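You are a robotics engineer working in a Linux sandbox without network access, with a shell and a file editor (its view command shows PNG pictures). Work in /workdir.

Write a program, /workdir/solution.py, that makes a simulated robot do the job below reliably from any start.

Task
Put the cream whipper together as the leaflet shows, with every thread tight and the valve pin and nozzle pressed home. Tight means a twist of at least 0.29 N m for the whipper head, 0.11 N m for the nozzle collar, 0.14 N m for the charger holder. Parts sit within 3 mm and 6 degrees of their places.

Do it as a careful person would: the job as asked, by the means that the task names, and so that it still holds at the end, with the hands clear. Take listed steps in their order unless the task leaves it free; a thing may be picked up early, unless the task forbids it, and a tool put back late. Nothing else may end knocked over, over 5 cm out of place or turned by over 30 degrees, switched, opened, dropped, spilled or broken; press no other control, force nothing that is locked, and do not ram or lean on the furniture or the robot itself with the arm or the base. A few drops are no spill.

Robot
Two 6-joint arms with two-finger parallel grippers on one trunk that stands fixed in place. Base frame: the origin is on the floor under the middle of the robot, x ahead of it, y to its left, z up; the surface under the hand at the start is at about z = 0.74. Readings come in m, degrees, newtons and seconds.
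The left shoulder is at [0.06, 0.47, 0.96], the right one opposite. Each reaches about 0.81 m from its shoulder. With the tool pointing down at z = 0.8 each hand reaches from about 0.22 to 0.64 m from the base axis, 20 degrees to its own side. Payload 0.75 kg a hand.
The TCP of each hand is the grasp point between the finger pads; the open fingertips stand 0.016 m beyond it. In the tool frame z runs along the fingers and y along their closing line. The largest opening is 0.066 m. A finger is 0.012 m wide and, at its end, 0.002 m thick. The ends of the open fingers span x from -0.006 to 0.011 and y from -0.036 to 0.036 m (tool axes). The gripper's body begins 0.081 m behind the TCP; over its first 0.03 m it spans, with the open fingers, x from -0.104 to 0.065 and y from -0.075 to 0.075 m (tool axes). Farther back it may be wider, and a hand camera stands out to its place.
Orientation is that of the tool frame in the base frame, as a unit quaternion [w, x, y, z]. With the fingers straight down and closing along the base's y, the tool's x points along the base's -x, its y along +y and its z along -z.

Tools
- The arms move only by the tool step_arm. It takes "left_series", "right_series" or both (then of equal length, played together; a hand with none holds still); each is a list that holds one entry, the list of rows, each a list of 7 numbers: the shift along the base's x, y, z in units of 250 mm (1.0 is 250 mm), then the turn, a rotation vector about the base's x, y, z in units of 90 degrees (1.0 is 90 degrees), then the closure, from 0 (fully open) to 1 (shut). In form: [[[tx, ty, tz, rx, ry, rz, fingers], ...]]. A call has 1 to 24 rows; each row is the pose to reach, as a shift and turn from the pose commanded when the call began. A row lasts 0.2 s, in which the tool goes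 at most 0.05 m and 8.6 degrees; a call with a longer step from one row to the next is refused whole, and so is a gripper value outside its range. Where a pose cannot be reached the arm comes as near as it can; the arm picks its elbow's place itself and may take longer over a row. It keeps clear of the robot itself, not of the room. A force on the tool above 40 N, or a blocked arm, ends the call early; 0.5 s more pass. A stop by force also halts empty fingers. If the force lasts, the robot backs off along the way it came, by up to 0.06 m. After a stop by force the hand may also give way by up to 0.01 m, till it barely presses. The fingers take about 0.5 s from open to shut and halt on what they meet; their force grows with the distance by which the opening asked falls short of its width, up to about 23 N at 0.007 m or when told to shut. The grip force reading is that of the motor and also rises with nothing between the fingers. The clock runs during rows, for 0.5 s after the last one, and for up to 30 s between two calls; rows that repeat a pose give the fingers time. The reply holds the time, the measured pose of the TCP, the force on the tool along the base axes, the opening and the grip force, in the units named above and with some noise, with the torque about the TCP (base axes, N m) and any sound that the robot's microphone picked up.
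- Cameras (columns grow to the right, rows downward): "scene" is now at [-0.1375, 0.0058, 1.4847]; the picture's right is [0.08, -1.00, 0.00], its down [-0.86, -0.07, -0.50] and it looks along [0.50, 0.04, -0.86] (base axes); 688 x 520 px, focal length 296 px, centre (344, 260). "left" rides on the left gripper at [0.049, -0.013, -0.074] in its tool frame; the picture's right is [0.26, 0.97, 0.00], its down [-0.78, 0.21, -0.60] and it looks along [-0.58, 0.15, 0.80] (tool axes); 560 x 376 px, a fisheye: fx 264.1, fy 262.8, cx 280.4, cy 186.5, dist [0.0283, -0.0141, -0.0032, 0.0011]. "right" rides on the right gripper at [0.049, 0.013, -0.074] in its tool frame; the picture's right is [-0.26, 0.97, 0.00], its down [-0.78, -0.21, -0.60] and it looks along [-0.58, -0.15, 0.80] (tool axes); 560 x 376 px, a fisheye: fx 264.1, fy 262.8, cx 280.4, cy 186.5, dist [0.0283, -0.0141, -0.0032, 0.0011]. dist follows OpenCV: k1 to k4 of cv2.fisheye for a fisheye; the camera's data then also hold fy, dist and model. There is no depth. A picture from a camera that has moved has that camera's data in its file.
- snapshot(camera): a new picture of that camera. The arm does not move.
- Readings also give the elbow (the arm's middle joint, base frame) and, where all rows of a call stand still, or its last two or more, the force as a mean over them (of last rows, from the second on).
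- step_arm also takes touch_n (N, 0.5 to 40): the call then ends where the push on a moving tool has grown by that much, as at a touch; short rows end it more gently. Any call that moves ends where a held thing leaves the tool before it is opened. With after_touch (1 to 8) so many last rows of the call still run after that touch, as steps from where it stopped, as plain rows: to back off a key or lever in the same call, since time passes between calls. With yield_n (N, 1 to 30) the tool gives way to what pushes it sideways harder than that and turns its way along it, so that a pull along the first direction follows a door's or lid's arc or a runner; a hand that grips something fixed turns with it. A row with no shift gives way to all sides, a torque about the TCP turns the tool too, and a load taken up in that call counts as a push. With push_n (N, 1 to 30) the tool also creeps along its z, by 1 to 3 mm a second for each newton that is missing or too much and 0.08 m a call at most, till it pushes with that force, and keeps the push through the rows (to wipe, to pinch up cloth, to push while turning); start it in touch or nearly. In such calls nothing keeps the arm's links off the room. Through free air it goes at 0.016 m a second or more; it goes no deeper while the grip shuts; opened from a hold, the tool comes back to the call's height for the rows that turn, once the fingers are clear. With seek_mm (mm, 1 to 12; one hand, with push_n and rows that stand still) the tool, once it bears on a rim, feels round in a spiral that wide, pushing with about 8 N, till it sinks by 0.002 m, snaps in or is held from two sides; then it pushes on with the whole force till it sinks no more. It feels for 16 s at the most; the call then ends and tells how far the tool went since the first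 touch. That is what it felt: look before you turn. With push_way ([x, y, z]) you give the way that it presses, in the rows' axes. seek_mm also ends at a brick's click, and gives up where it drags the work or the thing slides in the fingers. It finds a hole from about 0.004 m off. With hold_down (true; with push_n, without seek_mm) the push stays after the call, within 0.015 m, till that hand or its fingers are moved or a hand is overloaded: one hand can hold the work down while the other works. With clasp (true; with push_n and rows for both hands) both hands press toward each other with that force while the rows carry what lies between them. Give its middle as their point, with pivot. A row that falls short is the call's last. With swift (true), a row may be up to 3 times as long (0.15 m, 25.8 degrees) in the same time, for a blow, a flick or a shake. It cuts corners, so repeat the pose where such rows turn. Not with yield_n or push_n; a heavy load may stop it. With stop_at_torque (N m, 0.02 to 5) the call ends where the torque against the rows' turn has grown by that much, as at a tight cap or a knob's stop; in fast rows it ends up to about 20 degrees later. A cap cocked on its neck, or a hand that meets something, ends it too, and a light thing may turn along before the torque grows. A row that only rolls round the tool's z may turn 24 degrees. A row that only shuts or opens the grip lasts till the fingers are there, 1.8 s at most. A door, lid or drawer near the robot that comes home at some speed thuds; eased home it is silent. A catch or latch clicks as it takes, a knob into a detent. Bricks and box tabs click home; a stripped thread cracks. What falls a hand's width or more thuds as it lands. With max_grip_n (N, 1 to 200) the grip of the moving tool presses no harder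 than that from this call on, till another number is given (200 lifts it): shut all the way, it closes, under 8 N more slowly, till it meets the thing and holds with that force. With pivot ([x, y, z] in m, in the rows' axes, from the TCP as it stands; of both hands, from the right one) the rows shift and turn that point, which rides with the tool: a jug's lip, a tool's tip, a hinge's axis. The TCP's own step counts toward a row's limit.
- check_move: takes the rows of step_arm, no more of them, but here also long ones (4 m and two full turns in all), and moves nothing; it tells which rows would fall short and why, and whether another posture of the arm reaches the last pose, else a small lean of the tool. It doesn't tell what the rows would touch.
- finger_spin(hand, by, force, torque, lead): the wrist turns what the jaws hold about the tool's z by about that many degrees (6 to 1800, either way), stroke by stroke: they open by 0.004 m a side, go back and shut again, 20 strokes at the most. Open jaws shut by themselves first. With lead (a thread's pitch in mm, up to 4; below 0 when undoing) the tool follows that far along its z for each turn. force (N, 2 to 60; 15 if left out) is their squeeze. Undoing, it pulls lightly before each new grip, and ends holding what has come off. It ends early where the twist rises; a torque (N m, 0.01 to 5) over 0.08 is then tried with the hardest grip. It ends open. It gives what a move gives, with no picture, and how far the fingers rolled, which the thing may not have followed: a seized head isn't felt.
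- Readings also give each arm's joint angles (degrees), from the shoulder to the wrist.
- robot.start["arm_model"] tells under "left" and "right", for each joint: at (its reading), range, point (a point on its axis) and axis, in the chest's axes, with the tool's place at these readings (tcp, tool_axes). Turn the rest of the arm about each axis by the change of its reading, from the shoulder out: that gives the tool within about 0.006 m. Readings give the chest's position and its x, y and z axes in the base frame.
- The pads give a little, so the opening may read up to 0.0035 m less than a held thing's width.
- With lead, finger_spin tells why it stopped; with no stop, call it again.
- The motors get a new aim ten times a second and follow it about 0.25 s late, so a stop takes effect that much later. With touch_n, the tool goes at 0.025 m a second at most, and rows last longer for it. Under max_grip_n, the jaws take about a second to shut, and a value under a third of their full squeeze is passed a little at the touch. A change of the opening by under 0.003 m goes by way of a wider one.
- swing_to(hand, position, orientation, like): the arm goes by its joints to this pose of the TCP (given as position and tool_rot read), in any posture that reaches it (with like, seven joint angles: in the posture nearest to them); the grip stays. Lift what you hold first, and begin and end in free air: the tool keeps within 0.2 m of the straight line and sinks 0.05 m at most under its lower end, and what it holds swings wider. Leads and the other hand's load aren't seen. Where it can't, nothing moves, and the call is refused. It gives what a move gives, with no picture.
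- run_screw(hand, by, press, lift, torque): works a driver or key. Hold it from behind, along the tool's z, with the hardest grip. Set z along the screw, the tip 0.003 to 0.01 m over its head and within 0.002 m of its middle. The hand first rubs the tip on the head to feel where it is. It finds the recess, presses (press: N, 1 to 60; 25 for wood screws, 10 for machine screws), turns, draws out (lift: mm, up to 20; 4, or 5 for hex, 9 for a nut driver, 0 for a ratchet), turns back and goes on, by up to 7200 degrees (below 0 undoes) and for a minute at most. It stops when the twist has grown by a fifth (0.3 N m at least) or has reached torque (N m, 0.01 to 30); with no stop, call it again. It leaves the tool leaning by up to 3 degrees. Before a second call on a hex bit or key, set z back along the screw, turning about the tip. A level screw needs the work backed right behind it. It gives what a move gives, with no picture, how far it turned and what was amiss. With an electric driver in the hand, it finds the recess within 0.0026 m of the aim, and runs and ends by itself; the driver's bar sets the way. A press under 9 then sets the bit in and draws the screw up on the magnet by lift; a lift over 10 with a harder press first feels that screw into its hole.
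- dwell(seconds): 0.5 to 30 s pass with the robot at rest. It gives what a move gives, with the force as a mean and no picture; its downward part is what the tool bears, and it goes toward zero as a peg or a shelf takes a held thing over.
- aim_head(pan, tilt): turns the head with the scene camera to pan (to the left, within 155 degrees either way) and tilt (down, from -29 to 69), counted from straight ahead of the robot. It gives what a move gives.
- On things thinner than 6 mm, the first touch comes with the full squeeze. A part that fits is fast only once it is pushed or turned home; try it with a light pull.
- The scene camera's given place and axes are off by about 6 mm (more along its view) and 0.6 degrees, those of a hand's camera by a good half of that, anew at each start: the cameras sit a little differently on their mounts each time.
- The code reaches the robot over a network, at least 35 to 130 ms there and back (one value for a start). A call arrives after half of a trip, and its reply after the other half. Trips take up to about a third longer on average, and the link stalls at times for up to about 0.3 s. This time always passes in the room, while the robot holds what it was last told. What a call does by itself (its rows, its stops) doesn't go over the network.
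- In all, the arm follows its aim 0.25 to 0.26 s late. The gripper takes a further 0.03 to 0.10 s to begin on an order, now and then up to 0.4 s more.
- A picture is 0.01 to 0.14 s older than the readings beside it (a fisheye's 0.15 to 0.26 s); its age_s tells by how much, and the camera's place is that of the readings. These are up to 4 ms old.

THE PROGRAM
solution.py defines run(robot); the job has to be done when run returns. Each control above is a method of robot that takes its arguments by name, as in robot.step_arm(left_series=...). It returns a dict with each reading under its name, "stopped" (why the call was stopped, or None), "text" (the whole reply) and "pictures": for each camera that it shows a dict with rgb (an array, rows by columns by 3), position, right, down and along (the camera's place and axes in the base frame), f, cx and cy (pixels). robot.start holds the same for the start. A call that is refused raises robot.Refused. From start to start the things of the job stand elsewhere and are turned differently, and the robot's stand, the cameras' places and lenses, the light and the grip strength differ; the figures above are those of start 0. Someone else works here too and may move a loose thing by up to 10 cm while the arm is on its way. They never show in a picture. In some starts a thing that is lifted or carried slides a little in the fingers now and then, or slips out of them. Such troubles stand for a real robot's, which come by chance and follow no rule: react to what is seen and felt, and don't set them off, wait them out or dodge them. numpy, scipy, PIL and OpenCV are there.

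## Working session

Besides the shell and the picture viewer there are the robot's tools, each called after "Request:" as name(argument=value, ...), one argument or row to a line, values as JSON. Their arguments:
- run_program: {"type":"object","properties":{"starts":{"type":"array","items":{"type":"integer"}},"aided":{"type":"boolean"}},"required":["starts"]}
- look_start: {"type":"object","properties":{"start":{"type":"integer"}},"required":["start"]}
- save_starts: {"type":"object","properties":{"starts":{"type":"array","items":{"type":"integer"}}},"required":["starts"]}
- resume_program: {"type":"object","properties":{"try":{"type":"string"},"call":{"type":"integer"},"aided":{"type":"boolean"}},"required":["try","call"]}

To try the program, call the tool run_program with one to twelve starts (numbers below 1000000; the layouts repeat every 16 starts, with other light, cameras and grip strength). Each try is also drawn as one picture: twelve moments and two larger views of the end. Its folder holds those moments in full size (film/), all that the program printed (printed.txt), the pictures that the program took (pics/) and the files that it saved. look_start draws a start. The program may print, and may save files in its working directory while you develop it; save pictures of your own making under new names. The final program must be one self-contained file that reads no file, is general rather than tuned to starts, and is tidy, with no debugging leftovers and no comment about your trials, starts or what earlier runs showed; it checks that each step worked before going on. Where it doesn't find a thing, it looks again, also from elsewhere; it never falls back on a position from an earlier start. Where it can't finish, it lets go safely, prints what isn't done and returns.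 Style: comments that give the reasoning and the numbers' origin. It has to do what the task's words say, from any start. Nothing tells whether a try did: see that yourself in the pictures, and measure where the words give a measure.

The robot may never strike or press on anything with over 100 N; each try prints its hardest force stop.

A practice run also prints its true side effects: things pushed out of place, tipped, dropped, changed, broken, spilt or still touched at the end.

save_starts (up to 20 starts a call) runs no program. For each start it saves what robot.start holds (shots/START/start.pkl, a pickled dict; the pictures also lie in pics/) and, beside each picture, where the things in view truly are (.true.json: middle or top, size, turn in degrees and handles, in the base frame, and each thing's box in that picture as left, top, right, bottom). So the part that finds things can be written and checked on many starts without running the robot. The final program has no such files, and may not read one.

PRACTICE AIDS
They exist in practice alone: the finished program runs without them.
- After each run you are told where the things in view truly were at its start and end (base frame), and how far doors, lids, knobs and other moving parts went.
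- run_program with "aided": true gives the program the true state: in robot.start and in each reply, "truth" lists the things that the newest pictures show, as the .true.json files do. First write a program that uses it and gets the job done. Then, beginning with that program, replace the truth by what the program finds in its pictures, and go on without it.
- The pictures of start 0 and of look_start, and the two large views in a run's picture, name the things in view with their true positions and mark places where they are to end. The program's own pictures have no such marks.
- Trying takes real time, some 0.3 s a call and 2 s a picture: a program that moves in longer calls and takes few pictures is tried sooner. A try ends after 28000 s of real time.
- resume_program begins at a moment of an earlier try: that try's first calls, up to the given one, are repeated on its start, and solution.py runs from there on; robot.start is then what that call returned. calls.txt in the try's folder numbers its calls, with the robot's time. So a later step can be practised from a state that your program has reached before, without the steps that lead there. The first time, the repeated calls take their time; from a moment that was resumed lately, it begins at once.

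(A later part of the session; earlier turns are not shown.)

```bash
cd /workdir/dev/src; cat 40_drive.py 50_arm.py
```

```text
# ---------------------------------------------------------------------------------------------
# Driving the joints.
# ---------------------------------------------------------------------------------------------

# A joint comes to rest short of its aim: gravity pulls it down by SAG for each N m, and friction
# holds it within a band of SLACK + LOADED for each N m (degrees, measured with steps to and
# fro). At the fingers that makes up to 15 mm, so every row's aim leads by as much.
SAG = np.array([0.16, 0.18, 0.15, 0.35, 0.35, 0.35]) * DEG
SLACK = np.array([0.16, 0.15, 0.1, 0.1, 0.1, 0.06]) * DEG
LOADED = np.array([0, 0.1, 0.07, 0, 0, 0]) * DEG
OPEN = 0.066


class Drive:
    """Moves one arm along paths of joint angles, as the motors read them."""

    def __init__(self, link, hand):
        self.link, self.hand = link, hand
        start = link.robot.start
        self.chain = Chain(start["arm_model"][hand], np.array(start["chest position"]))
        self.closure, self.friction = 0.0, np.ones(6)
        self.doubt = np.tile(np.diag([0, 0.3 ** 2]), (6, 1, 1))  # of each joint's aim and friction
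        self.read(start)
        self.rebase()

    def read(self, reply):
        w, x, y, z = reply[self.hand + "_tool_rot"]
        T = pose(reply[self.hand + "_position"], Rotation.from_quat([x, y, z, w]).as_matrix())
        self.q = self.chain.blend(np.delete(reply[self.hand + "_joint angles"], 2) * DEG, T)
        self.width = reply[self.hand + "_gripper_width"]
        self.force = np.array(reply[self.hand + "_ft_force"])
        self.twist = -T[:3, 2] @ reply[self.hand + "_moment"]  # against a clockwise turn

    def band(self, q):
        """The middle and half width of the aims at which the joints rest at q."""
        torque = self.chain.weight(q)
        return q - SAG * torque, self.friction * (SLACK + LOADED * abs(torque))

    def rebase(self):
        """Rows count from the robot's own aim, which it doesn't tell; this guesses it afresh."""
        self.aim = self.band(self.q)[0]
        self.doubt[:, 0], self.doubt[:, :, 0] = 0, 0
        self.doubt[:, 0, 0] = (0.7 * DEG) ** 2

    def learn(self, over, way, travel):
        """What a move leaves over tells of each joint's aim and friction; 0.12 degree is chance."""
        self.doubt[:, 0, 0] += (0.04 * DEG) ** 2 + (0.006 * travel) ** 2
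        self.doubt[:, 1, 1] += 0.02 ** 2
        slope = np.c_[abs(way), -way * self.band(self.q)[1] / self.friction]
        shared = np.einsum("jab,jb->ja", self.doubt, slope)
        gain = shared / ((slope * shared).sum(1, keepdims=True) + (0.12 * DEG) ** 2)
        self.aim = self.aim + gain[:, 0] * over
        self.friction = np.clip(self.friction + gain[:, 1] * over, 0.3, 2.5)
        self.doubt -= gain[:, :, None] * shared[:, None]

    def play(self, aims, **options):
        """Sends these joint aims as rows. Returns why the robot stopped early, or None."""
        now = self.chain.forward(self.aim)
        twists = [twist_between(now, self.chain.forward(aim)) for aim in aims]
        rows = [np.r_[t[3:] / 0.25, t[:3] / (90 * DEG), self.closure].tolist() for t in twists]
        reply = self.link.call("step_arm", **{self.hand + "_series": [rows]}, **options)
        stop = reply["stopped"] or ("out of reach" if "out of reach" in reply["text"] else None)
        self.aim = aims[-1]
        if stop:
            self.rebase()
        return stop

    def follow(self, path, pace=0.034, free=True, **options):
        """Runs along a dense joint path at `pace` m a row. Returns why it stopped, or None."""
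        path = np.array(path)
        poses = [self.chain.forward(q) for q in path]
        steps = np.array([twist_between(a, b) for a, b in zip(poses, poses[1:])])
        # A row may go 50 mm and 8.6 degrees; the rest is kept for the change of lead.
        cost = np.maximum(np.linalg.norm(steps[:, 3:], axis=1) / pace,
                          np.linalg.norm(steps[:, :3], axis=1) / (6 * DEG)) + 1e-9
        cost = np.r_[0, np.cumsum(cost)]
        marks = np.linspace(0, cost[-1], int(np.ceil(cost[-1])) + 1)
        knots = np.array([np.interp(marks, cost, path[:, j]) for j in range(6)]).T
        aims, resting, way = [], knots[0], np.zeros(6)
        for q in knots[1:]:
            # Joints that have under 0.03 degree to go are left where friction holds them.
            going = abs(q - resting) > 0.03 * DEG
            way, resting = np.where(going, np.sign(q - resting), way), np.where(going, q, resting)
            middle, half = self.band(resting)
            aim = middle + way * half
            last = aims[-1] if aims else self.aim
            step = twist_between(self.chain.forward(last), self.chain.forward(aim))
            if np.linalg.norm(step[3:]) > 0.047 or np.linalg.norm(step[:3]) > 8 * DEG:
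                aims.append((last + aim) / 2)
            aims.append(aim)
        aims += aims[-1:] * 2  # time to come to rest before a picture
        for k in range(0, len(aims), 24):
            stop = self.play(aims[k:k + 24], **options)
            if stop:
                return stop
        if free:
            self.learn(self.q - resting, way, abs(path[-1] - path[0]).max())
        return None

    def swing(self, q):
        """Goes there by the joints: rows cannot pass through a straight wrist."""
        T = self.chain.forward(self.band(q)[0])
        self.link.call("swing_to", hand=self.hand, position=T[:3, 3].tolist(),
                       orientation=np.roll(Rotation.from_matrix(T[:3, :3]).as_quat(), 1).tolist(),
                       like=np.insert(q / DEG, 2, 0).tolist())
        self.rebase()

    def bear(self, push, times=1):
        """Presses straight down with this force.

        A lower aim alone would not do: the elbow gives way, and about half as much again would
        push sideways and tip the bottle. So each joint gets the aim that its torque needs.
        """
        for _ in range(times):
            torques = self.chain.jacobian(self.q)[3:].T @ (self.force - push * UP)
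            aim = self.aim + SAG * torques
            stop = self.play([*np.linspace(self.aim, aim, 4)[1:], aim, aim])
            if stop:
                raise Trouble(f"the {self.hand} arm was stopped: {stop}")

    def roll(self, angle, pace, **options):
        """Turns the fingers alone, clockwise as seen from behind them, by `pace` a row."""
        aim = self.aim + np.r_[np.zeros(5), self.chain.sign * angle]
        return self.play(np.linspace(self.aim, aim, 1 + int(np.ceil(abs(angle) / pace)))[1:], **options)

    def grip(self, opening, **options):
        self.closure = float(np.clip(1 - opening / OPEN, 0, 1))
        return self.play([self.aim] * 3, **options)


class Link:
    """The one door to the robot: every reply updates both arms' readings."""

    def __init__(self, robot):
        self.robot, self.heard = robot, ""
        self.drives = {hand: Drive(self, hand) for hand in HANDS}

    def call(self, tool, **arguments):
        try:
            reply = getattr(self.robot, tool)(**arguments)
        except self.robot.Refused as why:
            raise Trouble(f"{tool} was refused: {why}") from why
        self.heard += str(reply.get("heard") or "")
        if "left_position" in reply:
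            for drive in self.drives.values():
                drive.read(reply)
        return reply


# ---------------------------------------------------------------------------------------------
# Moving an arm in true coordinates, clear of everything that is known.
# ---------------------------------------------------------------------------------------------

# The gripper's body as the task gives it, the camera that stands out of it, and one finger
# (its second number counts outward from the pad).
BODY = np.vstack([sheet((-104, 65), (-75, 75), (-81, -81), 16),
                  sheet((-104, 65), (-75, 75), (-160, -120), 40),
                  sheet((34, 68), (-30, 30), (-66, -66), 16)]) * MM
FINGER = np.vstack([sheet(x, y, (z, z), 12) for x, y, z in (
    ((-2.5, 8), (0, 2.5), 16.5), ((-5, 10), (0, 6), 8), ((-8, 11), (0, 9), 0),
    ((-12, 13), (0, 14), -11), ((-17, 20), (0, 22), -25), ((-23, 27), (0, 30), -42),
    ((-32, 27), (0, 40), -62))]) * MM
LINK_RADIUS = 0.05
ROUND = np.arange(-180, 180, 15) * DEG


class Room:
    """A snapshot of the obstacles, for quick distance checks."""

    def __init__(self, world, hand, ignore=()):
        # Of a thing that is to be gripped, only what sticks out of it is in the way.
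        blocks = [(world.pose(name) @ T, half, rounding) for name in world.things()
                  if not world.rides_on(name, hand) for T, half, rounding in
                  (SHAPES[name].bulges if name in ignore else SHAPES[name].blocks)]
        other = world.pose(HANDS[hand == "left"])
        blocks += [(other @ T, half, rounding) for T, half, rounding in (
            block((-104, 68), (-75, 75), (-240, -66)), block((-30, 27), (-70, 70), (-66, 17)))]
        self.into = np.array([inverse(T) for T, _, _ in blocks])
        self.half = np.array([half for _, half, _ in blocks])[:, None]
        self.rounding = np.array([rounding for _, _, rounding in blocks])[:, None]
        self.floor = world.pose("table")[2, 3] + max(TRAY_FLOOR, world.unseen)

    def distances(self, points):
        over = abs(points @ self.into[:, :3, :3].transpose(0, 2, 1) + self.into[:, None, :3, 3])
        over = np.maximum(over - self.half, 0)
        aside = np.maximum(np.hypot(over[..., 0], over[..., 1]) - self.rounding, 0)
        return np.hypot(aside, over[..., 2]).min(0)


class Arm:
    def __init__(self, world, hand):
        self.world, self.hand = world, hand
        self.drive = world.link.drives[hand]
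        self.chain = self.drive.chain

    def pose(self):
        return self.world.pose(self.hand)

    def errors(self):
        return (self.world.x[self.world.slot[self.hand + kind]] for kind in (" joints", " flex"))

    def joints(self, T, room=3 * DEG, bend=0):
        """The readings at which the tool truly has this pose, or None if out of reach.

        The wrist must be bent by 12 degrees at least, the way it is now unless `bend` says which.
        """
        offsets, flex = self.errors()
        q = self.chain.solve(twisted(T, -flex))
        if q is None:
            return None
        q = wrap(q - offsets)
        bent = q[4] * np.sign(bend or self.drive.q[4]) > 12 * DEG
        return q if bent and self.chain.room(q) > room else None

    def hand_points(self, opening):
        finger = FINGER + [0, opening / 2, 0]
        return np.vstack([finger, finger * [1, -1, 1], BODY])

    def clearance(self, room, opening=None):
        """A function for the least gap between the arm, with its load, and anything else.

        With `opening` it is for work close in: the load and the fingers' height don't count.
        """
        world, offsets = self.world, next(self.errors())
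        points = [self.hand_points(opening or self.drive.width)] + [
            carry(inverse(self.pose()) @ world.pose(name), SHAPES[name].hull)
            for name in world.things() if world.rides_on(name, self.hand) and not opening]
        points = np.vstack(points)
        low = np.r_[[True] * 7, points[:, 2] < (-0.02 if opening else 1)]
        radius = np.r_[[LINK_RADIUS] * 7, np.zeros(len(points))]

        def gap(q):
            _, joints, T = self.chain.frames(q + offsets)
            every = np.vstack([np.linspace(joints[2], joints[3], 6), joints[3] + 0.04 * T[:3, 2],
                               carry(T, points)])
            return min((room.distances(every) - radius).min(),
                       (every[:, 2] - radius)[low].min() - room.floor)
        return gap

    def travel(self, goal, margin=0.03):
        """Goes to these joint readings through free air, by way of raised poses if need be."""
        if goal is None:
            raise Trouble(f"that is out of the {self.hand} arm's reach")
        gap, start = self.clearance(Room(self.world, self.hand)), self.drive.q
        ends = [(self.chain.forward(q)[:3, 3], gap(q)) for q in (start, goal)]
        random = self.world.random

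        def leg(a, b):
            """The joint-straight path, if it keeps the margin; less only near a tighter end."""
            path = np.linspace(a, b, 3 + int(abs(b - a) @ [0.5, 0.5, 0.4, 0.2, 0.2, 0.12] / 0.012))
            for q in path[random.permutation(len(path))]:
                here = self.chain.forward(q)[:3, 3]
                if gap(q) < min(margin, *(0.8 * least + 0.15 * np.linalg.norm(here - end) - MM
                                          for end, least in ends)):
                    return None
            return path

        def raised(q, shift):
            """The hand drawn up, and toward the shoulder as far as reach demands."""
            T = self.chain.forward(q)
            inward = unit((self.chain.shoulder - T[:3, 3]) * [1, 1, 0])
            for pull in np.arange(0, 0.2, 0.02):
                up = self.chain.solve(shifted(T, shift + pull * inward))
                if (up is not None and self.chain.room(np.r_[up[:5], 0]) > 4 * DEG
                        and up[4] * np.sign(q[4]) > 12 * DEG):
                    return np.r_[up[:5], q[5]]
            return q

        heights = (0, 0.04, 0.09, 0.15, 0.22, 0.3)
        lifts = [np.outer(pair, UP) for pair in sorted(product(heights, heights), key=sum)]
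        lifts += list(random.uniform([-0.12, -0.12, 0], [0.12, 0.12, 0.3], (400, 2, 3)))
        for a, b in lifts:
            stops = [start, raised(start, a), raised(goal, b), goal]
            legs = []
            for ends_of_leg in zip(stops, stops[1:]):
                legs.append(leg(*ends_of_leg))
                if legs[-1] is None:
                    break
            else:
                self.check(self.drive.follow(np.vstack(legs)))
                return
        raise Trouble(f"no free way for the {self.hand} arm")

    def check(self, stop):
        self.world.fade()
        if stop:
            raise Trouble(f"the {self.hand} arm was stopped: {stop}")

    def park(self, level=False):
        """Goes up beside the scene camera's view, the fingers down or, with `level`, ahead."""
        side = np.sign(self.chain.shoulder[1])
        down = self.chain.solve(pose([0.22, side * 0.4, 1.09], rot_z(-side * 20 * DEG) @ DOWN))
        ahead = down * [1, 1, 1, 1, 0, 1] - [0, 0, 0, 0, 25 * DEG, 0]
        here, there = (down if self.drive.q[4] > 0 else ahead), (ahead if level else down)
        if abs(here - self.drive.q).max() > 3 * DEG:
            self.travel(here)
        if here is not there:
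            self.drive.swing(there)

    def straight(self, T):
        """The joint path that takes the tool to T along a straight line."""
        here, path = self.pose(), [self.drive.q]
        twist = twist_between(here, T)
        steps = 1 + int(np.linalg.norm(twist[3:]) / 0.005 + np.linalg.norm(twist[:3]) / (3 * DEG))
        for k in range(1, steps + 1):
            q = self.joints(twisted(here, twist * k / steps), 0.0)
            if q is None or abs(q - path[-1]).max() > 20 * DEG:
                raise Trouble(f"the {self.hand} arm cannot go straight there")
            path.append(q)
        return path

    def line(self, T, pace=0.015, **options):
        self.check(self.drive.follow(self.straight(T), pace, **options))

    def miss(self, T):
        """How far the tool is from T; a degree counts as 1 mm."""
        twist = twist_between(self.pose(), T)
        return max(np.linalg.norm(twist[3:]), np.linalg.norm(twist[:3]) / DEG * MM)

    def settle(self, T, within=0.7 * MM):
        """Goes to T, then takes out what friction and gravity have left over."""
        for _ in range(5):
            if self.miss(T) < within:
                break
            self.line(T)

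    def attitudes(self, point, leans, yaws):
        """Tool attitudes with the fingers down, leaning away from the shoulder by `leans`."""
        away = unit((point - self.chain.shoulder) * [1, 1, 0])
        return [(lean, rot_exp(np.cross(away, UP) * lean) @ rot_z(yaw) @ DOWN)
                for lean in leans for yaw in yaws]

    def snapshot(self):
        reply = self.world.link.call("snapshot", camera=self.hand)
        picture = Picture(self.hand, reply["pictures"][self.hand])
        self.world.prepare(picture)
        return picture

    def gaze(self, point, far, yaws=ROUND, ignore=()):
        """Brings the camera to about `far` from the point, with a free line of sight to it."""
        world, room = self.world, Room(self.world, self.hand)
        gap, eye = self.clearance(room), world.local(self.hand + " camera")[:3, 3]
        # The fingers leave the view free from 4 degrees outside the tool's z to 25 inside.
        sight = unit(np.array([-0.21, -4 * eye[1], 1]))
        options = []
        for lean, R in self.attitudes(point, np.array([0, 15, 30, 45]) * DEG, yaws):
            for more in (1, 1.2, 1.5):
                T = pose(point - R @ (eye + more * far * sight), R)
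                q = self.joints(T, 6 * DEG)
                if q is not None:
                    cost = lean + 2 * more + 0.2 * np.linalg.norm(q - self.drive.q)
                    options.append((cost, q, carry(T, eye)))
        others = [(SHAPES[name], inverse(world.pose(name))) for name in world.things()
                  if name not in ignore and not world.rides_on(name, self.hand)]
        around = point + 0.012 * np.array([[1, 0, 0], [-1, 0, 0], [0, 1, 0], [0, -1, 0]])
        for _, q, place in sorted(options, key=lambda option: option[0]):
            if gap(q) > 0.025 and not any(shape.hides(carry(into, around), carry(into, place)).any()
                                          for shape, into in others):
                return self.travel(q)
        raise Trouble(f"the {self.hand} camera finds no view of {point.round(2)}")
```

```bash
cd /workdir/dev/src; cat 60_hands.py
```

```text
# ---------------------------------------------------------------------------------------------
# What one hand does: take a part, set it down, lower it into a seat, hold the bottle.
# ---------------------------------------------------------------------------------------------

TIP = 16.5 * MM  # the fingertips stand this far beyond the TCP


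class Grip:
    """A way to hold a part: the pads lie on it from `low` to `high`, `width` apart (mm)."""

    def __init__(self, name, low, high, width):
        self.name = name
        self.low, self.high, self.width = low * MM, high * MM, width * MM
        self.middle = UP * (self.low + self.high) / 2
        self.opening = min(OPEN, self.width + 14 * MM)

    def tool(self, yaw, lean):
        """The tool's pose in the part's frame: the pads are always square to the part's axis."""
        R = rot_z(yaw) @ DOWN @ rot_y(lean)
        return pose(self.middle - R[:, 2] * (TIP - (self.high - self.low) / 2), R)


GRIPS = {grip.name: grip for grip in (
    Grip("bottle", 140, 151, 47.5), Grip("gasket", 0.5, 7.4, 59.4), Grip("sieve", 24, 31, 46.6),
    Grip("head", 14, 29, 60), Grip("pin", 12, 21, 12), Grip("collar", 14, 27, 24),
    Grip("nozzle", 3, 12.6, 18.4), Grip("holder", 62, 78, 24.8))}
# The left hand holds the bottle from the side. At this height its body passes over the small
# parts and under the turning right hand.
WAIST = Grip("bottle", 106, 118, 66)


class Hand(Arm):
    held = None  # the grip in which a part is held

    def carries(self):
        return self.held is not None and self.world.parent[self.held.name] == self.hand

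    def doubt(self, name, times):
        """Allows for a part having slid in the fingers, or its stack having been nudged."""
        world = self.world
        if world.parent[name] == self.hand:
            pads = carry(world.local(name), self.held.middle)
            world.loosen(name, times * np.array([0.2 * DEG, DEG, 0.5 * DEG, MM, 0.1 * MM, MM]), pads)
        else:
            world.loosen(world.lowest(name), times * spread(0, 2, 1.5, 0))

    def look(self, *needed):
        """Takes a picture and matches all known things to it; those named must be found."""
        world, picture = self.world, self.snapshot()
        for name in needed:
            self.doubt(name, 1)
        eye = picture.pose[:3, 3]
        names = sorted(set(world.things()) - {"leaflet"}, key=lambda name: (
            np.linalg.norm(world.pose(name)[:3, 3] - eye) / (SHAPES[name].radius + 0.02)))
        shares = {name: world.fit(picture, name) for name in names}
        for name in needed:
            if max(shares[part] for part in world.riders(name)) < FITS:
                self.doubt(name, 4)
                if world.fit(picture, name) < FITS:
                    raise Trouble(f"the {name} is not where it was")
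        return picture

    def best(self, options, opening, ignore):
        """Of these (cost, tool pose, way back, tag), the cheapest that is in reach and has room."""
        gap = self.clearance(Room(self.world, self.hand, ignore), opening)
        found = []
        for cost, T, back, tag in sorted(options, key=lambda option: option[0]):
            if found and cost > min(found)[0]:
                break
            joints = [self.joints(shifted(T, k * back), 8 * DEG) for k in (0, 0.5, 1)]
            if all(q is not None for q in joints):
                least = min(gap(q) for q in joints)
                if least > 1.5 * MM:
                    cost += 30 * max(0, 0.015 - least) + 0.05 * abs(joints[0] - self.drive.q).sum()
                    found.append((cost, len(found), tag))
        return min(found)[2] if found else None

    # -- taking ---------------------------------------------------------------------------------

    def grip_pose(self, grip, yaw, lean):
        """Where the tool must be for this grip, and the way back from it that frees the view."""
        P = self.world.pose(grip.name)
        T = P @ grip.tool(yaw, lean)
        hull = carry(P, SHAPES[grip.name].hull)[:, 2]
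        tips = carry(T, self.hand_points(grip.width)[:2 * len(FINGER)])[:, 2].min()
        T = shifted(T, UP * max(0, hull.min() + 0.5 * MM - tips))
        return T, T[:3, 2] * (hull.max() + 0.02 - tips) / min(T[2, 2], -0.5)

    def plan(self, grip, leans, cost=lambda T: 0):
        """The best (yaw, lean) for taking a part as it stands or lies, or None."""
        options, P = [], self.world.pose(grip.name)
        outward = unit((P[:3, 3] - self.chain.shoulder) * [1, 1, 0])
        for way in product(ROUND, leans):
            R = P[:3, :3] @ grip.tool(*way)[:3, :3]
            if R[2, 2] < -np.cos(55 * DEG) and abs(R[2, 1]) < np.sin(10 * DEG):
                T, back = self.grip_pose(grip, *way)
                # The arm strays most toward and from its shoulder, so a wide part is best
                # gripped across that line.
                narrow = (grip.width > 0.055) * abs(R[:, 1] @ outward)
                options.append((2 * np.arccos(max(0, -R[2, 2]) ** 1.001) + 0.5 * narrow + cost(T), T, back, way))
        return self.best(options, grip.opening, [grip.name])

    def take(self, grip, way):
        """Comes from above, looks twice on the way and shuts the fingers on the part."""
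        name, drive = grip.name, self.drive
        self.travel(self.joints(shifted(*self.grip_pose(grip, *way)), 0))
        self.look(name)
        drive.grip(grip.opening)
        for _ in range(3):
            for height in (12 * MM, 4 * MM):
                T = self.grip_pose(grip, *way)[0]
                depth = grip.high - grip.low if abs(way[1]) < 20 * DEG else grip.width
                self.settle(shifted(T, -T[:3, 2] * (depth + height)), height / 5 + 0.4 * MM)
                if height > 10 * MM:
                    self.look(name)
            self.line(T, 0.005, free=False)
            # Coming up short means that a finger has landed on something: never push on.
            if (T[:3, 3] - self.pose()[:3, 3]) @ T[:3, 2] < 4 * MM:
                break
        else:
            raise Trouble(f"the fingers do not get round the {name}")
        for _ in range(2):
            if self.miss(T) > 1.2 * MM:
                self.line(T, free=False)
        drive.grip(0)
        self.held = grip
        self.feel()

    def feel(self):
        # The pads give by up to 3.5 mm.
        if not -4.5 * MM < self.drive.width - self.held.width < 1.5 * MM:
            grip, self.held = self.held, None
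            raise Trouble(f"the {grip.name} is not in the grip")

    def lift(self):
        """Once the pads have shut on a part, it lies midway between them and square to them."""
        world, grip = self.world, self.held
        local = inverse(self.pose()) @ world.pose(grip.name)
        pads = carry(local, grip.middle) * [1, 0, 1]
        R = turn_onto(local[:3, 2], unit(local[:3, 2] * [1, 0, 1])) @ local[:3, :3]
        world.put(grip.name, self.hand, pose(pads - R @ grip.middle, R), spread())
        world.loosen(grip.name, np.array([0.7 * DEG, DEG, 2 * DEG, 0, 0.4 * MM, 0]), pads)
        self.line(shifted(self.pose(), 0.025 * UP))
        self.feel()
        self.look(grip.name)

    # -- placing --------------------------------------------------------------------------------

    def placing(self, grip, tool, poses, rise, cost=lambda P, T: 0):
        """Of these poses for a part held with `tool`, the one that suits the arm best, or None."""
        options = [(cost(P, P @ tool), P @ tool, rise * UP, P) for P in poses]
        return self.best(options, grip.opening, [grip.name])

    def in_hand(self):
        """The tool's pose in the held part's frame."""
        return inverse(self.world.local(self.held.name))

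    def bring(self, P, rise):
        self.travel(self.joints(shifted(P @ self.in_hand(), rise * UP), 0))
        self.feel()

    def tool_for(self, P):
        """The tool's pose that brings the held part's axis to P's, turned as little as can be."""
        now = self.world.pose(self.held.name)
        return pose(P[:3, 3], turn_onto(now[:3, 2], P[:3, 2]) @ now[:3, :3]) @ self.in_hand()

    def dip(self, P, above, below):
        """Takes the held part's foot down through P, which is a rim, within about 0.3 mm.

        Every joint that moves adds some 0.6 mm of chance. So the base and the wrist first take
        out the sideways error one by one, and then the shoulder alone makes the way down.
        """
        drive, T = self.drive, self.tool_for(P)
        through = self.straight(T)[-1]
        lever = np.linalg.norm((T[:3, 3] - self.chain.shoulder)[:2])
        start = shifted(T, self.chain.jacobian(through)[3:, 1] * -above / lever)
        self.settle(start, 1.2 * MM)
        foot = self.world.local(self.held.name)[:3, 3]
        for _ in range(8):
            J, here = self.chain.jacobian(drive.q), self.pose()
            J = (J[3:] - skew(here[:3, :3] @ foot) @ J[:3])[:, [0, 1, 4]]
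            turns = np.linalg.solve(J, P[:3, 3] - carry(here, foot)) * [1, 0, 1]
            turns *= abs(turns) * np.linalg.norm(J, axis=0) > 0.3 * MM
            if not turns.any():
                break
            self.check(drive.follow([drive.q, drive.q + [turns[0], 0, 0, 0, turns[2], 0]]))
        depth = carry(self.pose(), foot)[2] - P[2, 3] + below
        self.check(drive.follow([drive.q, drive.q + np.eye(6)[1] * depth / lever], 0.003, False))

    def lower(self, P):
        """Lowers the held part toward P till it is there or rests; returns the height left."""
        stalls = 0
        for _ in range(20):
            height = self.world.pose(self.held.name)[2, 3] - P[2, 3]
            if height < 0.3 * MM or stalls == 2:
                break
            step = min(height + 1.5 * MM, 5 * MM)  # blocked, 5 mm press with about 9 N
            self.line(self.tool_for(shifted(P, UP * (height - step))), 0.003, free=False)
            sunk = height + P[2, 3] - self.world.pose(self.held.name)[2, 3]
            stalls = stalls + 1 if sunk < 0.25 * step else 0
        return height

    def put_down(self, P):
        """Sets the held part down in this pose on the table or the tray."""
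        world, name = self.world, self.held.name
        self.bring(P, 0.025)
        self.look(name)
        self.settle(self.tool_for(shifted(P, 6 * MM * UP)), 1.5 * MM)
        if self.lower(P) > 4 * MM:
            raise Trouble(f"something is in the way under the {name}")
        world.hand_over(name, "table")
        world.stand(name, world.local(name), 1.5)
        self.let_go()
        self.look(name)

    def let_go(self):
        """Takes the load off, opens a little and draws back till the part is in view."""
        grip, self.held = self.held, None
        self.drive.bear(0)
        self.drive.grip(min(OPEN, grip.width + 10 * MM))
        T = self.pose()
        hull = carry(inverse(T) @ self.world.pose(grip.name), SHAPES[grip.name].hull)
        self.line(shifted(T, -T[:3, 2] * (TIP - hull[:, 2].min() + 0.018)), 0.008)
        self.drive.grip(OPEN)

    # -- holding the bottle -----------------------------------------------------------------------

    @staticmethod
    def beside(foot, heading, back):
        """The level tool pose, camera below, with the bottle's axis `back` beyond the TCP."""
        R = rot_z(heading) @ rot_y(-90 * DEG) @ DOWN
        return pose(foot + WAIST.middle - back * R[:, 2], R)

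    def way_in(self, foot, ignore=()):
        """The best heading for holding a bottle that stands at `foot`, or None."""
        gap = self.clearance(Room(self.world, self.hand, ignore), OPEN)
        straight = np.arctan2(*(foot - self.chain.shoulder)[1::-1])
        options = []
        for turn in np.arange(-40, 41, 10) * DEG:
            joints = [self.joints(self.beside(foot, straight + turn, back), 6 * DEG, bend=-1)
                      for back in (0.005, 0.04, 0.08)]
            if all(q is not None for q in joints):
                least = min(gap(q) for q in joints)
                if least > 3 * MM:
                    options.append((abs(turn) + 60 * max(0, 0.015 - least), straight + turn))
        return min(options)[1] if options else None

    def hold(self):
        """Grips the bottle, which the other hand keeps still: it fills the open fingers."""
        world = self.world
        heading = self.way_in(world.pose("bottle")[:3, 3], world.riders("bottle"))
        if heading is None:
            raise Trouble(f"the {self.hand} hand has no way to the bottle")

        def beside(back):
            return self.beside(world.pose("bottle")[:3, 3], heading, back)

        self.park(level=True)
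        self.travel(self.joints(beside(0.08), 0), 0.02)
        for _ in range(3):
            for back in (0.05, 0.03):
                self.look("bottle")
                self.settle(beside(back))
            self.line(beside(0.005), 0.003, free=False)
            if self.miss(beside(0.005)) < 5 * MM:
                self.drive.grip(0)
                self.held = WAIST
                return self.feel()
            self.line(beside(0.06), 0.005)
        raise Trouble("the fingers do not get round the bottle")

    def withdraw(self):
        """Opens the fingers, whatever they hold, draws straight back and parks."""
        self.held = None
        self.drive.grip(min(OPEN, self.drive.width + 10 * MM))
        for back in (0.075, 0.04, 0.02):
            T = self.pose()
            T = shifted(T, -back * T[:3, 2])
            if T[2, 3] < 1.1 and self.joints(T) is not None:
                self.line(T, 0.005)
                break
        self.drive.grip(OPEN)
        self.park()
```

```bash
cd /workdir/dev/src; cat 70_job.py
```

```text
# ---------------------------------------------------------------------------------------------
# The job.
# ---------------------------------------------------------------------------------------------

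class Seat:
    """Where a part goes, in mm in the frame of the part that bears it.

    On its way down the part's foot passes the `rims`, comes to `rest`, and is pressed or
    screwed `home`. A thread has the `twist` (N m) that the task asks for.
    """

    def __init__(self, base, aside, rims, rest, home, twist=None):
        self.base, self.aside, self.twist = base, aside * MM, twist
        self.rims, self.rest, self.home = np.array(rims) * MM, rest * MM, home * MM


SEATS = {  # in the leaflet's order
    "gasket": Seat("bottle", 0, [151.3], 130, 130),
    "sieve": Seat("bottle", 0, [151.3], 128, 128),
    "head": Seat("bottle", 0, [159.5], 144, 138, twist=0.29),
    "pin": Seat("head", OUTLET, [41.7], 39, 34),
    "collar": Seat("head", OUTLET, [56, 41.7], 38, 33, twist=0.11),
    "nozzle": Seat("collar", 0, [38.5], 32, 28),
    "holder": Seat("head", INLET, [44.4], 39, 33, twist=0.14),
}
UPRIGHT = [np.eye(3)]
TUMBLED = [rot_y(np.pi)] + [rot_z(heading) @ rot_y(np.pi / 2) for heading in ROUND]
ROLL = 165 * DEG  # the wrist rolls 175 degrees either way


class Job:
    """The right hand assembles. The left one hands it far parts, and holds the bottle."""

    def __init__(self, robot):
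        self.link = Link(robot)
        self.world = World(self.link)
        self.left, self.right = (Hand(self.world, hand) for hand in HANDS)
        self.front = None  # the x of the table's front edge
        self.done = []

    # -- looking round ----------------------------------------------------------------------------

    def views(self):
        """Pictures of the whole table: the scene camera's, then five from each hand."""
        world = self.world
        self.left.park()
        self.right.park()
        self.link.call("aim_head", pan=0, tilt=55)
        scene = Picture("scene", self.link.call("snapshot", camera="scene")["pictures"]["scene"])
        world.prepare(scene)
        if self.front is None:
            finder = Finder(world, [scene])
            world.put("tray", "table", finder.tray(), spread(0, 2, 5, 0))
            world.fit(scene, "tray")
            world.stand("leaflet", finder.leaflet(), 8)
            self.front = finder.front()
        world.loosen("tray", spread(0, 1, 3, 0))
        taken = []
        for hand in (self.left, self.right):
            side = np.sign(hand.chain.shoulder[1])
            tray = world.pose("tray")[:3, 3]
            # Three rolls over the tray show the joints' offsets; two more views go farther out.
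            aims = [(tray, yaw) for yaw in (0, 80, -80)] + [
                (np.r_[tray[0] + ahead, 0.05 + 0.26 * side, tray[2]], 0) for ahead in (-0.08, 0.1)]
            for point, yaw in aims:
                point = point + world.random.uniform(-0.02, 0.02, 3) * [1, 1, 0]
                try:
                    hand.gaze(point, 0.3, (yaw + np.arange(-20, 21, 10)) * DEG, SHAPES)
                except Trouble:
                    continue
                picture = hand.snapshot()
                world.fit(picture, "tray")
                taken.append((picture, inverse(world.pose("tray")) @ picture.pose))
            hand.park()
        world.aim(scene)
        for picture, from_tray in taken:
            picture.pose = world.pose("tray") @ from_tray
        return [scene] + [picture for picture, _ in taken]

    def survey(self):
        """Finds the bottle and every part that is not on it, however it stands or lies."""
        world = self.world
        stack = world.riders("bottle") or ["bottle"]
        loose = [name for name in PARTS[1:] if name not in stack]
        for name in loose:
            world.parent.pop(name, None)
        if "bottle" in world.parent:
            world.stand("bottle", world.pose("bottle"), 4)
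        world.unseen = SHAPES["bottle"].height + 0.04 * ("head" in stack) + 0.06 * ("collar" in stack)
        try:
            finder = Finder(world, self.views())
        finally:
            world.unseen = 0
        self.identify(finder, ["bottle"] + loose)
        for name in loose:
            if world.pose(name)[2, 2] < 0.9:
                self.tell_ends(name)

    def identify(self, finder, names):
        """Plain cases go first and are blanked, which leaves less to confuse the others with."""
        world = self.world
        area = (self.front + 0.01, self.front + 0.48), (-0.62, 0.52)
        for picture in finder.pictures:
            picture.cover(picture.clear, carry(world.pose("leaflet"), SHAPES["leaflet"].hull), 3)
        names = sorted(names, key=lambda name: (name != "bottle", SHAPES[name].colour is None))
        for least, turns in ((SURE, UPRIGHT), (FAIR, UPRIGHT + TUMBLED)):
            for name in list(names):
                score, P = finder.search(name, area, turns)
                if score > least:
                    finder.take_in(name, P)
                    names.remove(name)
        if names:
            raise Trouble("not found: " + ", ".join(names))

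    def tell_ends(self, name):
        """From afar a small part looks much the same end for end; a close picture decides."""
        world, shape = self.world, SHAPES[name]
        middle = carry(world.pose(name), shape.middle)
        hand = self.left if middle[1] > 0 else self.right
        hand.gaze(middle, 0.11 + shape.height, ignore=[name])
        flip = pose(2 * shape.middle, rot_y(np.pi))
        world.choose(hand.snapshot(), name, [world.local(name), world.local(name) @ flip],
                     spread(5, 8, 4, 1.5))
        hand.park()

    # -- making room ------------------------------------------------------------------------------

    def free_spots(self, name):
        """Spots on the table or the tray with room for this part, and how much room."""
        world, radius = self.world, SHAPES[name].radius
        spots = sheet((self.front + 0.035 + radius, self.front + 0.3), (-0.55, 0.2), (0, 0), 0.01)
        spots[:, 2] = world.ground(spots)
        spots = carry(world.pose("table"), spots)
        room = Room(world, "left", world.riders(name)).distances(spots + 5 * MM * UP) - radius
        return spots[room > 0.012], room[room > 0.012]

    def distance(self, spots, point):
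        return np.linalg.norm((spots - point)[..., :2], axis=-1)

    def bottle_costs(self, spots):
        """How ill these spots suit the work.

        The right hand reaches the holder's top up to 0.5 m from its shoulder, the level left
        one the bottle up to 0.74 m from its own. A hand needs 0.12 m beside the bottle.
        """
        world = self.world
        near = [self.distance(spots, world.pose(name)[:3, 3]) for name in world.things()
                if name in PARTS[1:] and world.parent[name] == "table"]
        right, left = (self.distance(spots, hand.chain.shoulder) for hand in (self.right, self.left))
        return (sum(4 * np.maximum(0.12 - far, 0) for far in near) + np.maximum(0.68 - left, 0)
                + 9 * ((right > 0.5) | (left > 0.745)))

    def work_spots(self):
        """Spots for the bottle, best first."""
        spots, _ = self.free_spots("bottle")
        spots = spots[self.world.ground(spots) == 0]
        costs = self.bottle_costs(spots) + 0.3 * self.distance(spots, self.world.pose("bottle")[:3, 3])
        return [spots[k] for k in np.argsort(costs) if costs[k] < 9]

    def part_spots(self, name):
        """Spots where the right hand can take this part from straight above, best first."""
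        world = self.world
        spots, room = self.free_spots(name)
        reach = self.distance(spots, self.right.chain.shoulder)
        moved, bottle = (self.distance(spots, world.pose(thing)[:3, 3]) for thing in (name, "bottle"))
        costs = moved - 4 * np.minimum(room, 0.04) + np.maximum(reach - 0.5, 0)
        good = (reach > 0.28) & (reach < 0.555) & (bottle > 0.125) & (moved > 0.03)
        return [spots[k] for k in np.argsort(costs) if good[k]]

    @staticmethod
    def apart(spots, count):
        """The first few of these spots that lie 3 cm from each other."""
        kept = []
        for spot in spots:
            if len(kept) < count and all(np.linalg.norm(spot - other) > 0.029 for other in kept):
                kept.append(spot)
        return kept

    def resting(self, hand, grip, tool, spot, tilt):
        """The best pose at this spot, upright or lying, for a part held with `tool`, or None."""
        R = max((rot_exp(way * tilt * unit(tool[:3, 1] * [1, 1, 0])) for way in (1, -1)),
                key=lambda R: -(R @ tool[:3, 2])[2])
        poses = [SHAPES[grip.name].resting(spot, rot_z(heading) @ R) for heading in ROUND]
        # A lying part is next taken from its top end, so that end should face the right shoulder.
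        inward = unit((self.right.chain.shoulder - spot) * [1, 1, 0])
        return hand.placing(grip, tool, poses, 0.03, lambda P, T: 1 - P[:3, 2] @ inward)

    def relocate(self, name, spots):
        """Moves a part to one of these spots: upright if it can be, or else a step nearer to that."""
        grip = GRIPS[name]
        for tilt, hand in product((0, np.pi / 2), (self.right, self.left)):
            ways = [hand.plan(grip, [lean]) for lean in ROUND if abs(abs(lean) - tilt) < 50 * DEG]
            ways = sorted(filter(None, ways), key=lambda way: hand.grip_pose(grip, *way)[0][2, 2])
            reached = [spot for spot in spots if self.distance(spot, hand.chain.shoulder) < 0.68]
            for way, spot in product(ways, self.apart(reached, 12)):
                if self.resting(hand, grip, grip.tool(*way), spot, tilt) is not None:
                    (self.left if hand is self.right else self.right).park()
                    hand.take(grip, way)
                    hand.lift()
                    P = self.resting(hand, grip, hand.in_hand(), spot, tilt)
                    if P is None:
                        raise Trouble(f"the {name} cannot be set down as it is held")
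                    hand.put_down(P)
                    return hand.park()
        raise Trouble(f"neither hand can move the {name}")

    def arrange(self, name):
        """Has the bottle stand where both hands reach it, with a way in for the left one."""
        world = self.world
        for _ in range(4):
            P, spots = world.pose("bottle"), self.work_spots()
            foot = P[:3, 3]
            bare = "head" not in world.riders("bottle")
            if P[2, 2] < 0.9 or (bare and spots and (
                    self.bottle_costs(foot) > self.bottle_costs(spots[0]) + 0.15)):
                self.relocate("bottle", spots)
            elif SEATS[name].twist and self.left.way_in(foot, world.riders("bottle") + [name]) is None:
                # Of the loose parts only the holder is tall enough to be in the way.
                self.relocate("holder", [spot for spot in self.part_spots("holder") if spot[1] < foot[1]])
            else:
                return
        raise Trouble("there is no room to work in")

    def fetch(self, name):
        """Gets a part into the right hand. One with a thread must lie on the wrist's axis."""
        leans = np.array([0] if SEATS[name].twist else [0, 15, -15]) * DEG
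        for _ in range(5):
            way = self.world.pose(name)[2, 2] > 0.9 and self.right.plan(GRIPS[name], leans)
            if way:
                self.right.take(GRIPS[name], way)
                return self.right.lift()
            self.relocate(name, self.part_spots(name))
        raise Trouble(f"the right hand cannot get at the {name}")

    # -- assembling -------------------------------------------------------------------------------

    def target(self, name, height):
        seat = SEATS[name]
        return pose(carry(self.world.pose(seat.base), [seat.aside, 0, height]))

    def height(self, name):
        return (inverse(self.world.pose(SEATS[name].base)) @ self.world.pose(name))[2, 3]

    def wound(self, T):
        """How much of the right wrist's clockwise roll is used up in this pose."""
        q = self.right.joints(T, 0)
        return 0 if q is None else q[5] + ROLL

    def insert(self, name):
        """Takes the held part down over or into its seat, and again if it catches on a rim."""
        hand, seat = self.right, SEATS[name]
        top = self.target(name, seat.rims[0])
        P = hand.placing(hand.held, hand.in_hand(), [top @ pose(R=rot_z(yaw)) for yaw in ROUND], 0.03,
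                         lambda P, T: self.wound(T) if seat.twist else 0)
        if P is None:
            raise Trouble(f"the right hand cannot bring the {name} to its seat")
        hand.bring(P, 0.03)
        hand.look(name, seat.base)
        for _ in range(4):
            hand.settle(hand.tool_for(self.target(name, seat.rims[0] + 0.01)), 1.5 * MM)
            for rim in seat.rims:
                hand.look(name, seat.base)
                hand.dip(self.target(name, rim), 4 * MM, 4 * MM)
            hand.lower(self.target(name, seat.rest))
            hand.feel()
            hand.look(name)
            if self.height(name) < seat.rest + max(2.5 * MM, (seat.rims[-1] - seat.rest) / 5):
                return self.attach(name)
        raise Trouble(f"the {name} does not go into its seat")

    def attach(self, name):
        """From now on the part rides on its seat's axis."""
        world, seat = self.world, SEATS[name]
        local = inverse(world.pose(seat.base)) @ world.pose(name)
        world.put(name, seat.base, pose([seat.aside, 0, local[2, 3]], rot_z(yaw_of(local))),
                  spread(0.3, 3, 0.3, 2))

    def sink(self, name, depth):
        """Notes that a part on its seat may have gone down by about this much."""
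        world, seat = self.world, SEATS[name]
        local = world.local(name)
        world.put(name, seat.base, shifted(local, -UP * min(depth, local[2, 3] - seat.home)),
                  spread(0.3, 3, 0.3, 2))

    def press(self, name):
        """Presses harder step by step till the catch is heard; that takes 10 to 16 N."""
        self.link.heard = ""
        for push in (8, 13, 18, 22, 26):
            if "snap" not in self.link.heard:
                self.right.drive.bear(push, 2)
        self.sink(name, SEATS[name].rest - SEATS[name].home)

    def stroke(self, name, push, limit):
        """Turns the held part clockwise as far as the wrist goes. True if it has met resistance."""
        drive, world = self.right.drive, self.world
        drive.bear(push, 2)
        start, stop = drive.q[5], None
        while not stop and drive.q[5] < ROLL - 25 * DEG:
            stop = drive.roll(min(90 * DEG, ROLL - 20 * DEG - drive.q[5]), 4 * DEG, stop_at_torque=limit)
        turned = drive.q[5] - start
        world.base[name] = world.base[name] @ pose(R=rot_z(-turned))
        self.sink(name, 1.7 * MM * turned / (2 * np.pi))
        if stop and "torque grew" not in stop:
            self.right.check(stop)
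        return bool(stop)

    def tighten(self, name):
        """Turns on in small steps. True once the twist is safely over what the task asks.

        The reading holds the wrist's friction, 0.03 N m and up to a third of the load.
        """
        drive, asked = self.right.drive, SEATS[name].twist
        twists = [0, 0]
        while np.mean(twists[-3:]) < 1.6 * asked + 0.03 and drive.q[5] < ROLL + 5 * DEG and len(twists) < 25:
            self.right.check(drive.roll(1.5 * DEG, 0.5 * DEG))
            twists.append(drive.twist)
        drive.roll(-drive.twist / 0.15 * DEG, DEG)  # the wrist gives 1 degree for 0.15 N m
        return np.convolve(twists, np.ones(3) / 3).max() > 1.3 * asked + 0.03

    def regrip(self, name):
        """Winds the wrist back for another stroke."""
        hand, grip = self.right, GRIPS[name]
        if SHAPES[name].bulges:  # the fingers have to pass over the head's lever
            hand.let_go()
            self.retake(name)
        else:
            hand.drive.bear(0)
            hand.drive.grip(grip.width + 8 * MM)
            hand.check(hand.drive.roll(-ROLL - hand.drive.q[5], 20 * DEG))
            hand.drive.grip(0)
            hand.feel()

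    def find_turn(self, name, picture):
        """Finds how the head is turned; its round edges would fit any way."""
        if SHAPES[name].bulges:
            local = self.world.local(name)
            self.world.choose(picture, name, [local @ pose(R=rot_z(yaw)) for yaw in ROUND],
                              spread(0.3, 8, 0.3, 2))

    def retake(self, name):
        """Grips a part that is on its seat, with the wrist wound back."""
        hand, grip = self.right, GRIPS[name]
        way = hand.plan(grip, [0], self.wound)
        if way is None:
            raise Trouble(f"the right hand cannot get at the {name}")
        hand.travel(hand.joints(shifted(*hand.grip_pose(grip, *way)), 0))
        self.find_turn(name, hand.look(name))
        hand.take(grip, hand.plan(grip, [0], self.wound) or way)

    def screw(self, name):
        """One stroke starts the thread, with a push that keeps the bottle from turning along."""
        limit = 0.7 * SEATS[name].twist
        if not self.left.held:
            self.stroke(name, 12, limit)
            self.right.drive.bear(10, 2)
            self.left.hold()
        for _ in range(10):  # the longest thread takes five strokes
            self.regrip(name)
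            if self.stroke(name, 6, limit) and self.tighten(name):
                self.right.drive.bear(10, 2)
                return self.left.withdraw()
        raise Trouble(f"the {name} does not get tight")

    def mount(self, name):
        """Does one step of the leaflet, or what is left of it, and checks it in a picture."""
        world, hand, seat = self.world, self.right, SEATS[name]
        if world.parent[name] == seat.base:
            self.retake(name)
        else:
            self.arrange(name)
            self.fetch(name)
            self.insert(name)
        if seat.twist:
            self.screw(name)
        elif seat.home < seat.rest:
            self.press(name)
        hand.let_go()
        self.find_turn(name, hand.look(name))
        if abs(self.height(name) - seat.home) > 2.5 * MM:
            raise Trouble(f"the {name} is not home")
        hand.park()

    # -- the whole --------------------------------------------------------------------------------

    def free_hands(self):
        """Sets down what is being carried, and takes the hands away from everything else."""
        for hand in (self.right, self.left):
            if hand.carries() and hand.drive.width > hand.held.width / 2:
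                name = hand.held.name
                hand.line(shifted(hand.pose(), 0.03 * UP))
                spots = self.work_spots() if name == "bottle" else self.part_spots(name)
                for tilt, spot in product((0, np.pi / 2), self.apart(spots, 30)):
                    P = self.resting(hand, hand.held, hand.in_hand(), spot, tilt)
                    if P is not None:
                        hand.put_down(P)
                        break
            hand.withdraw()

    def do(self):
        """Each step gets six attempts, with a fresh look round after each that fails."""
        fresh = False
        for name in SEATS:
            for attempt in range(6):
                try:
                    if attempt:
                        self.free_hands()
                    if attempt or not fresh:
                        self.survey()
                        fresh = True
                    self.mount(name)
                    self.done.append(name)
                    break
                except Trouble as why:
                    print(f"{name}: {why}")
            else:
                return


def run(robot):
    job = Job(robot)
    job.do()
    missing = [name for name in SEATS if name not in job.done]
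    if missing:
        try:
            job.free_hands()
        except Trouble as why:
            print(why)
    print("Not done: " + ", ".join(missing) if missing else "The cream whipper is assembled.")
```

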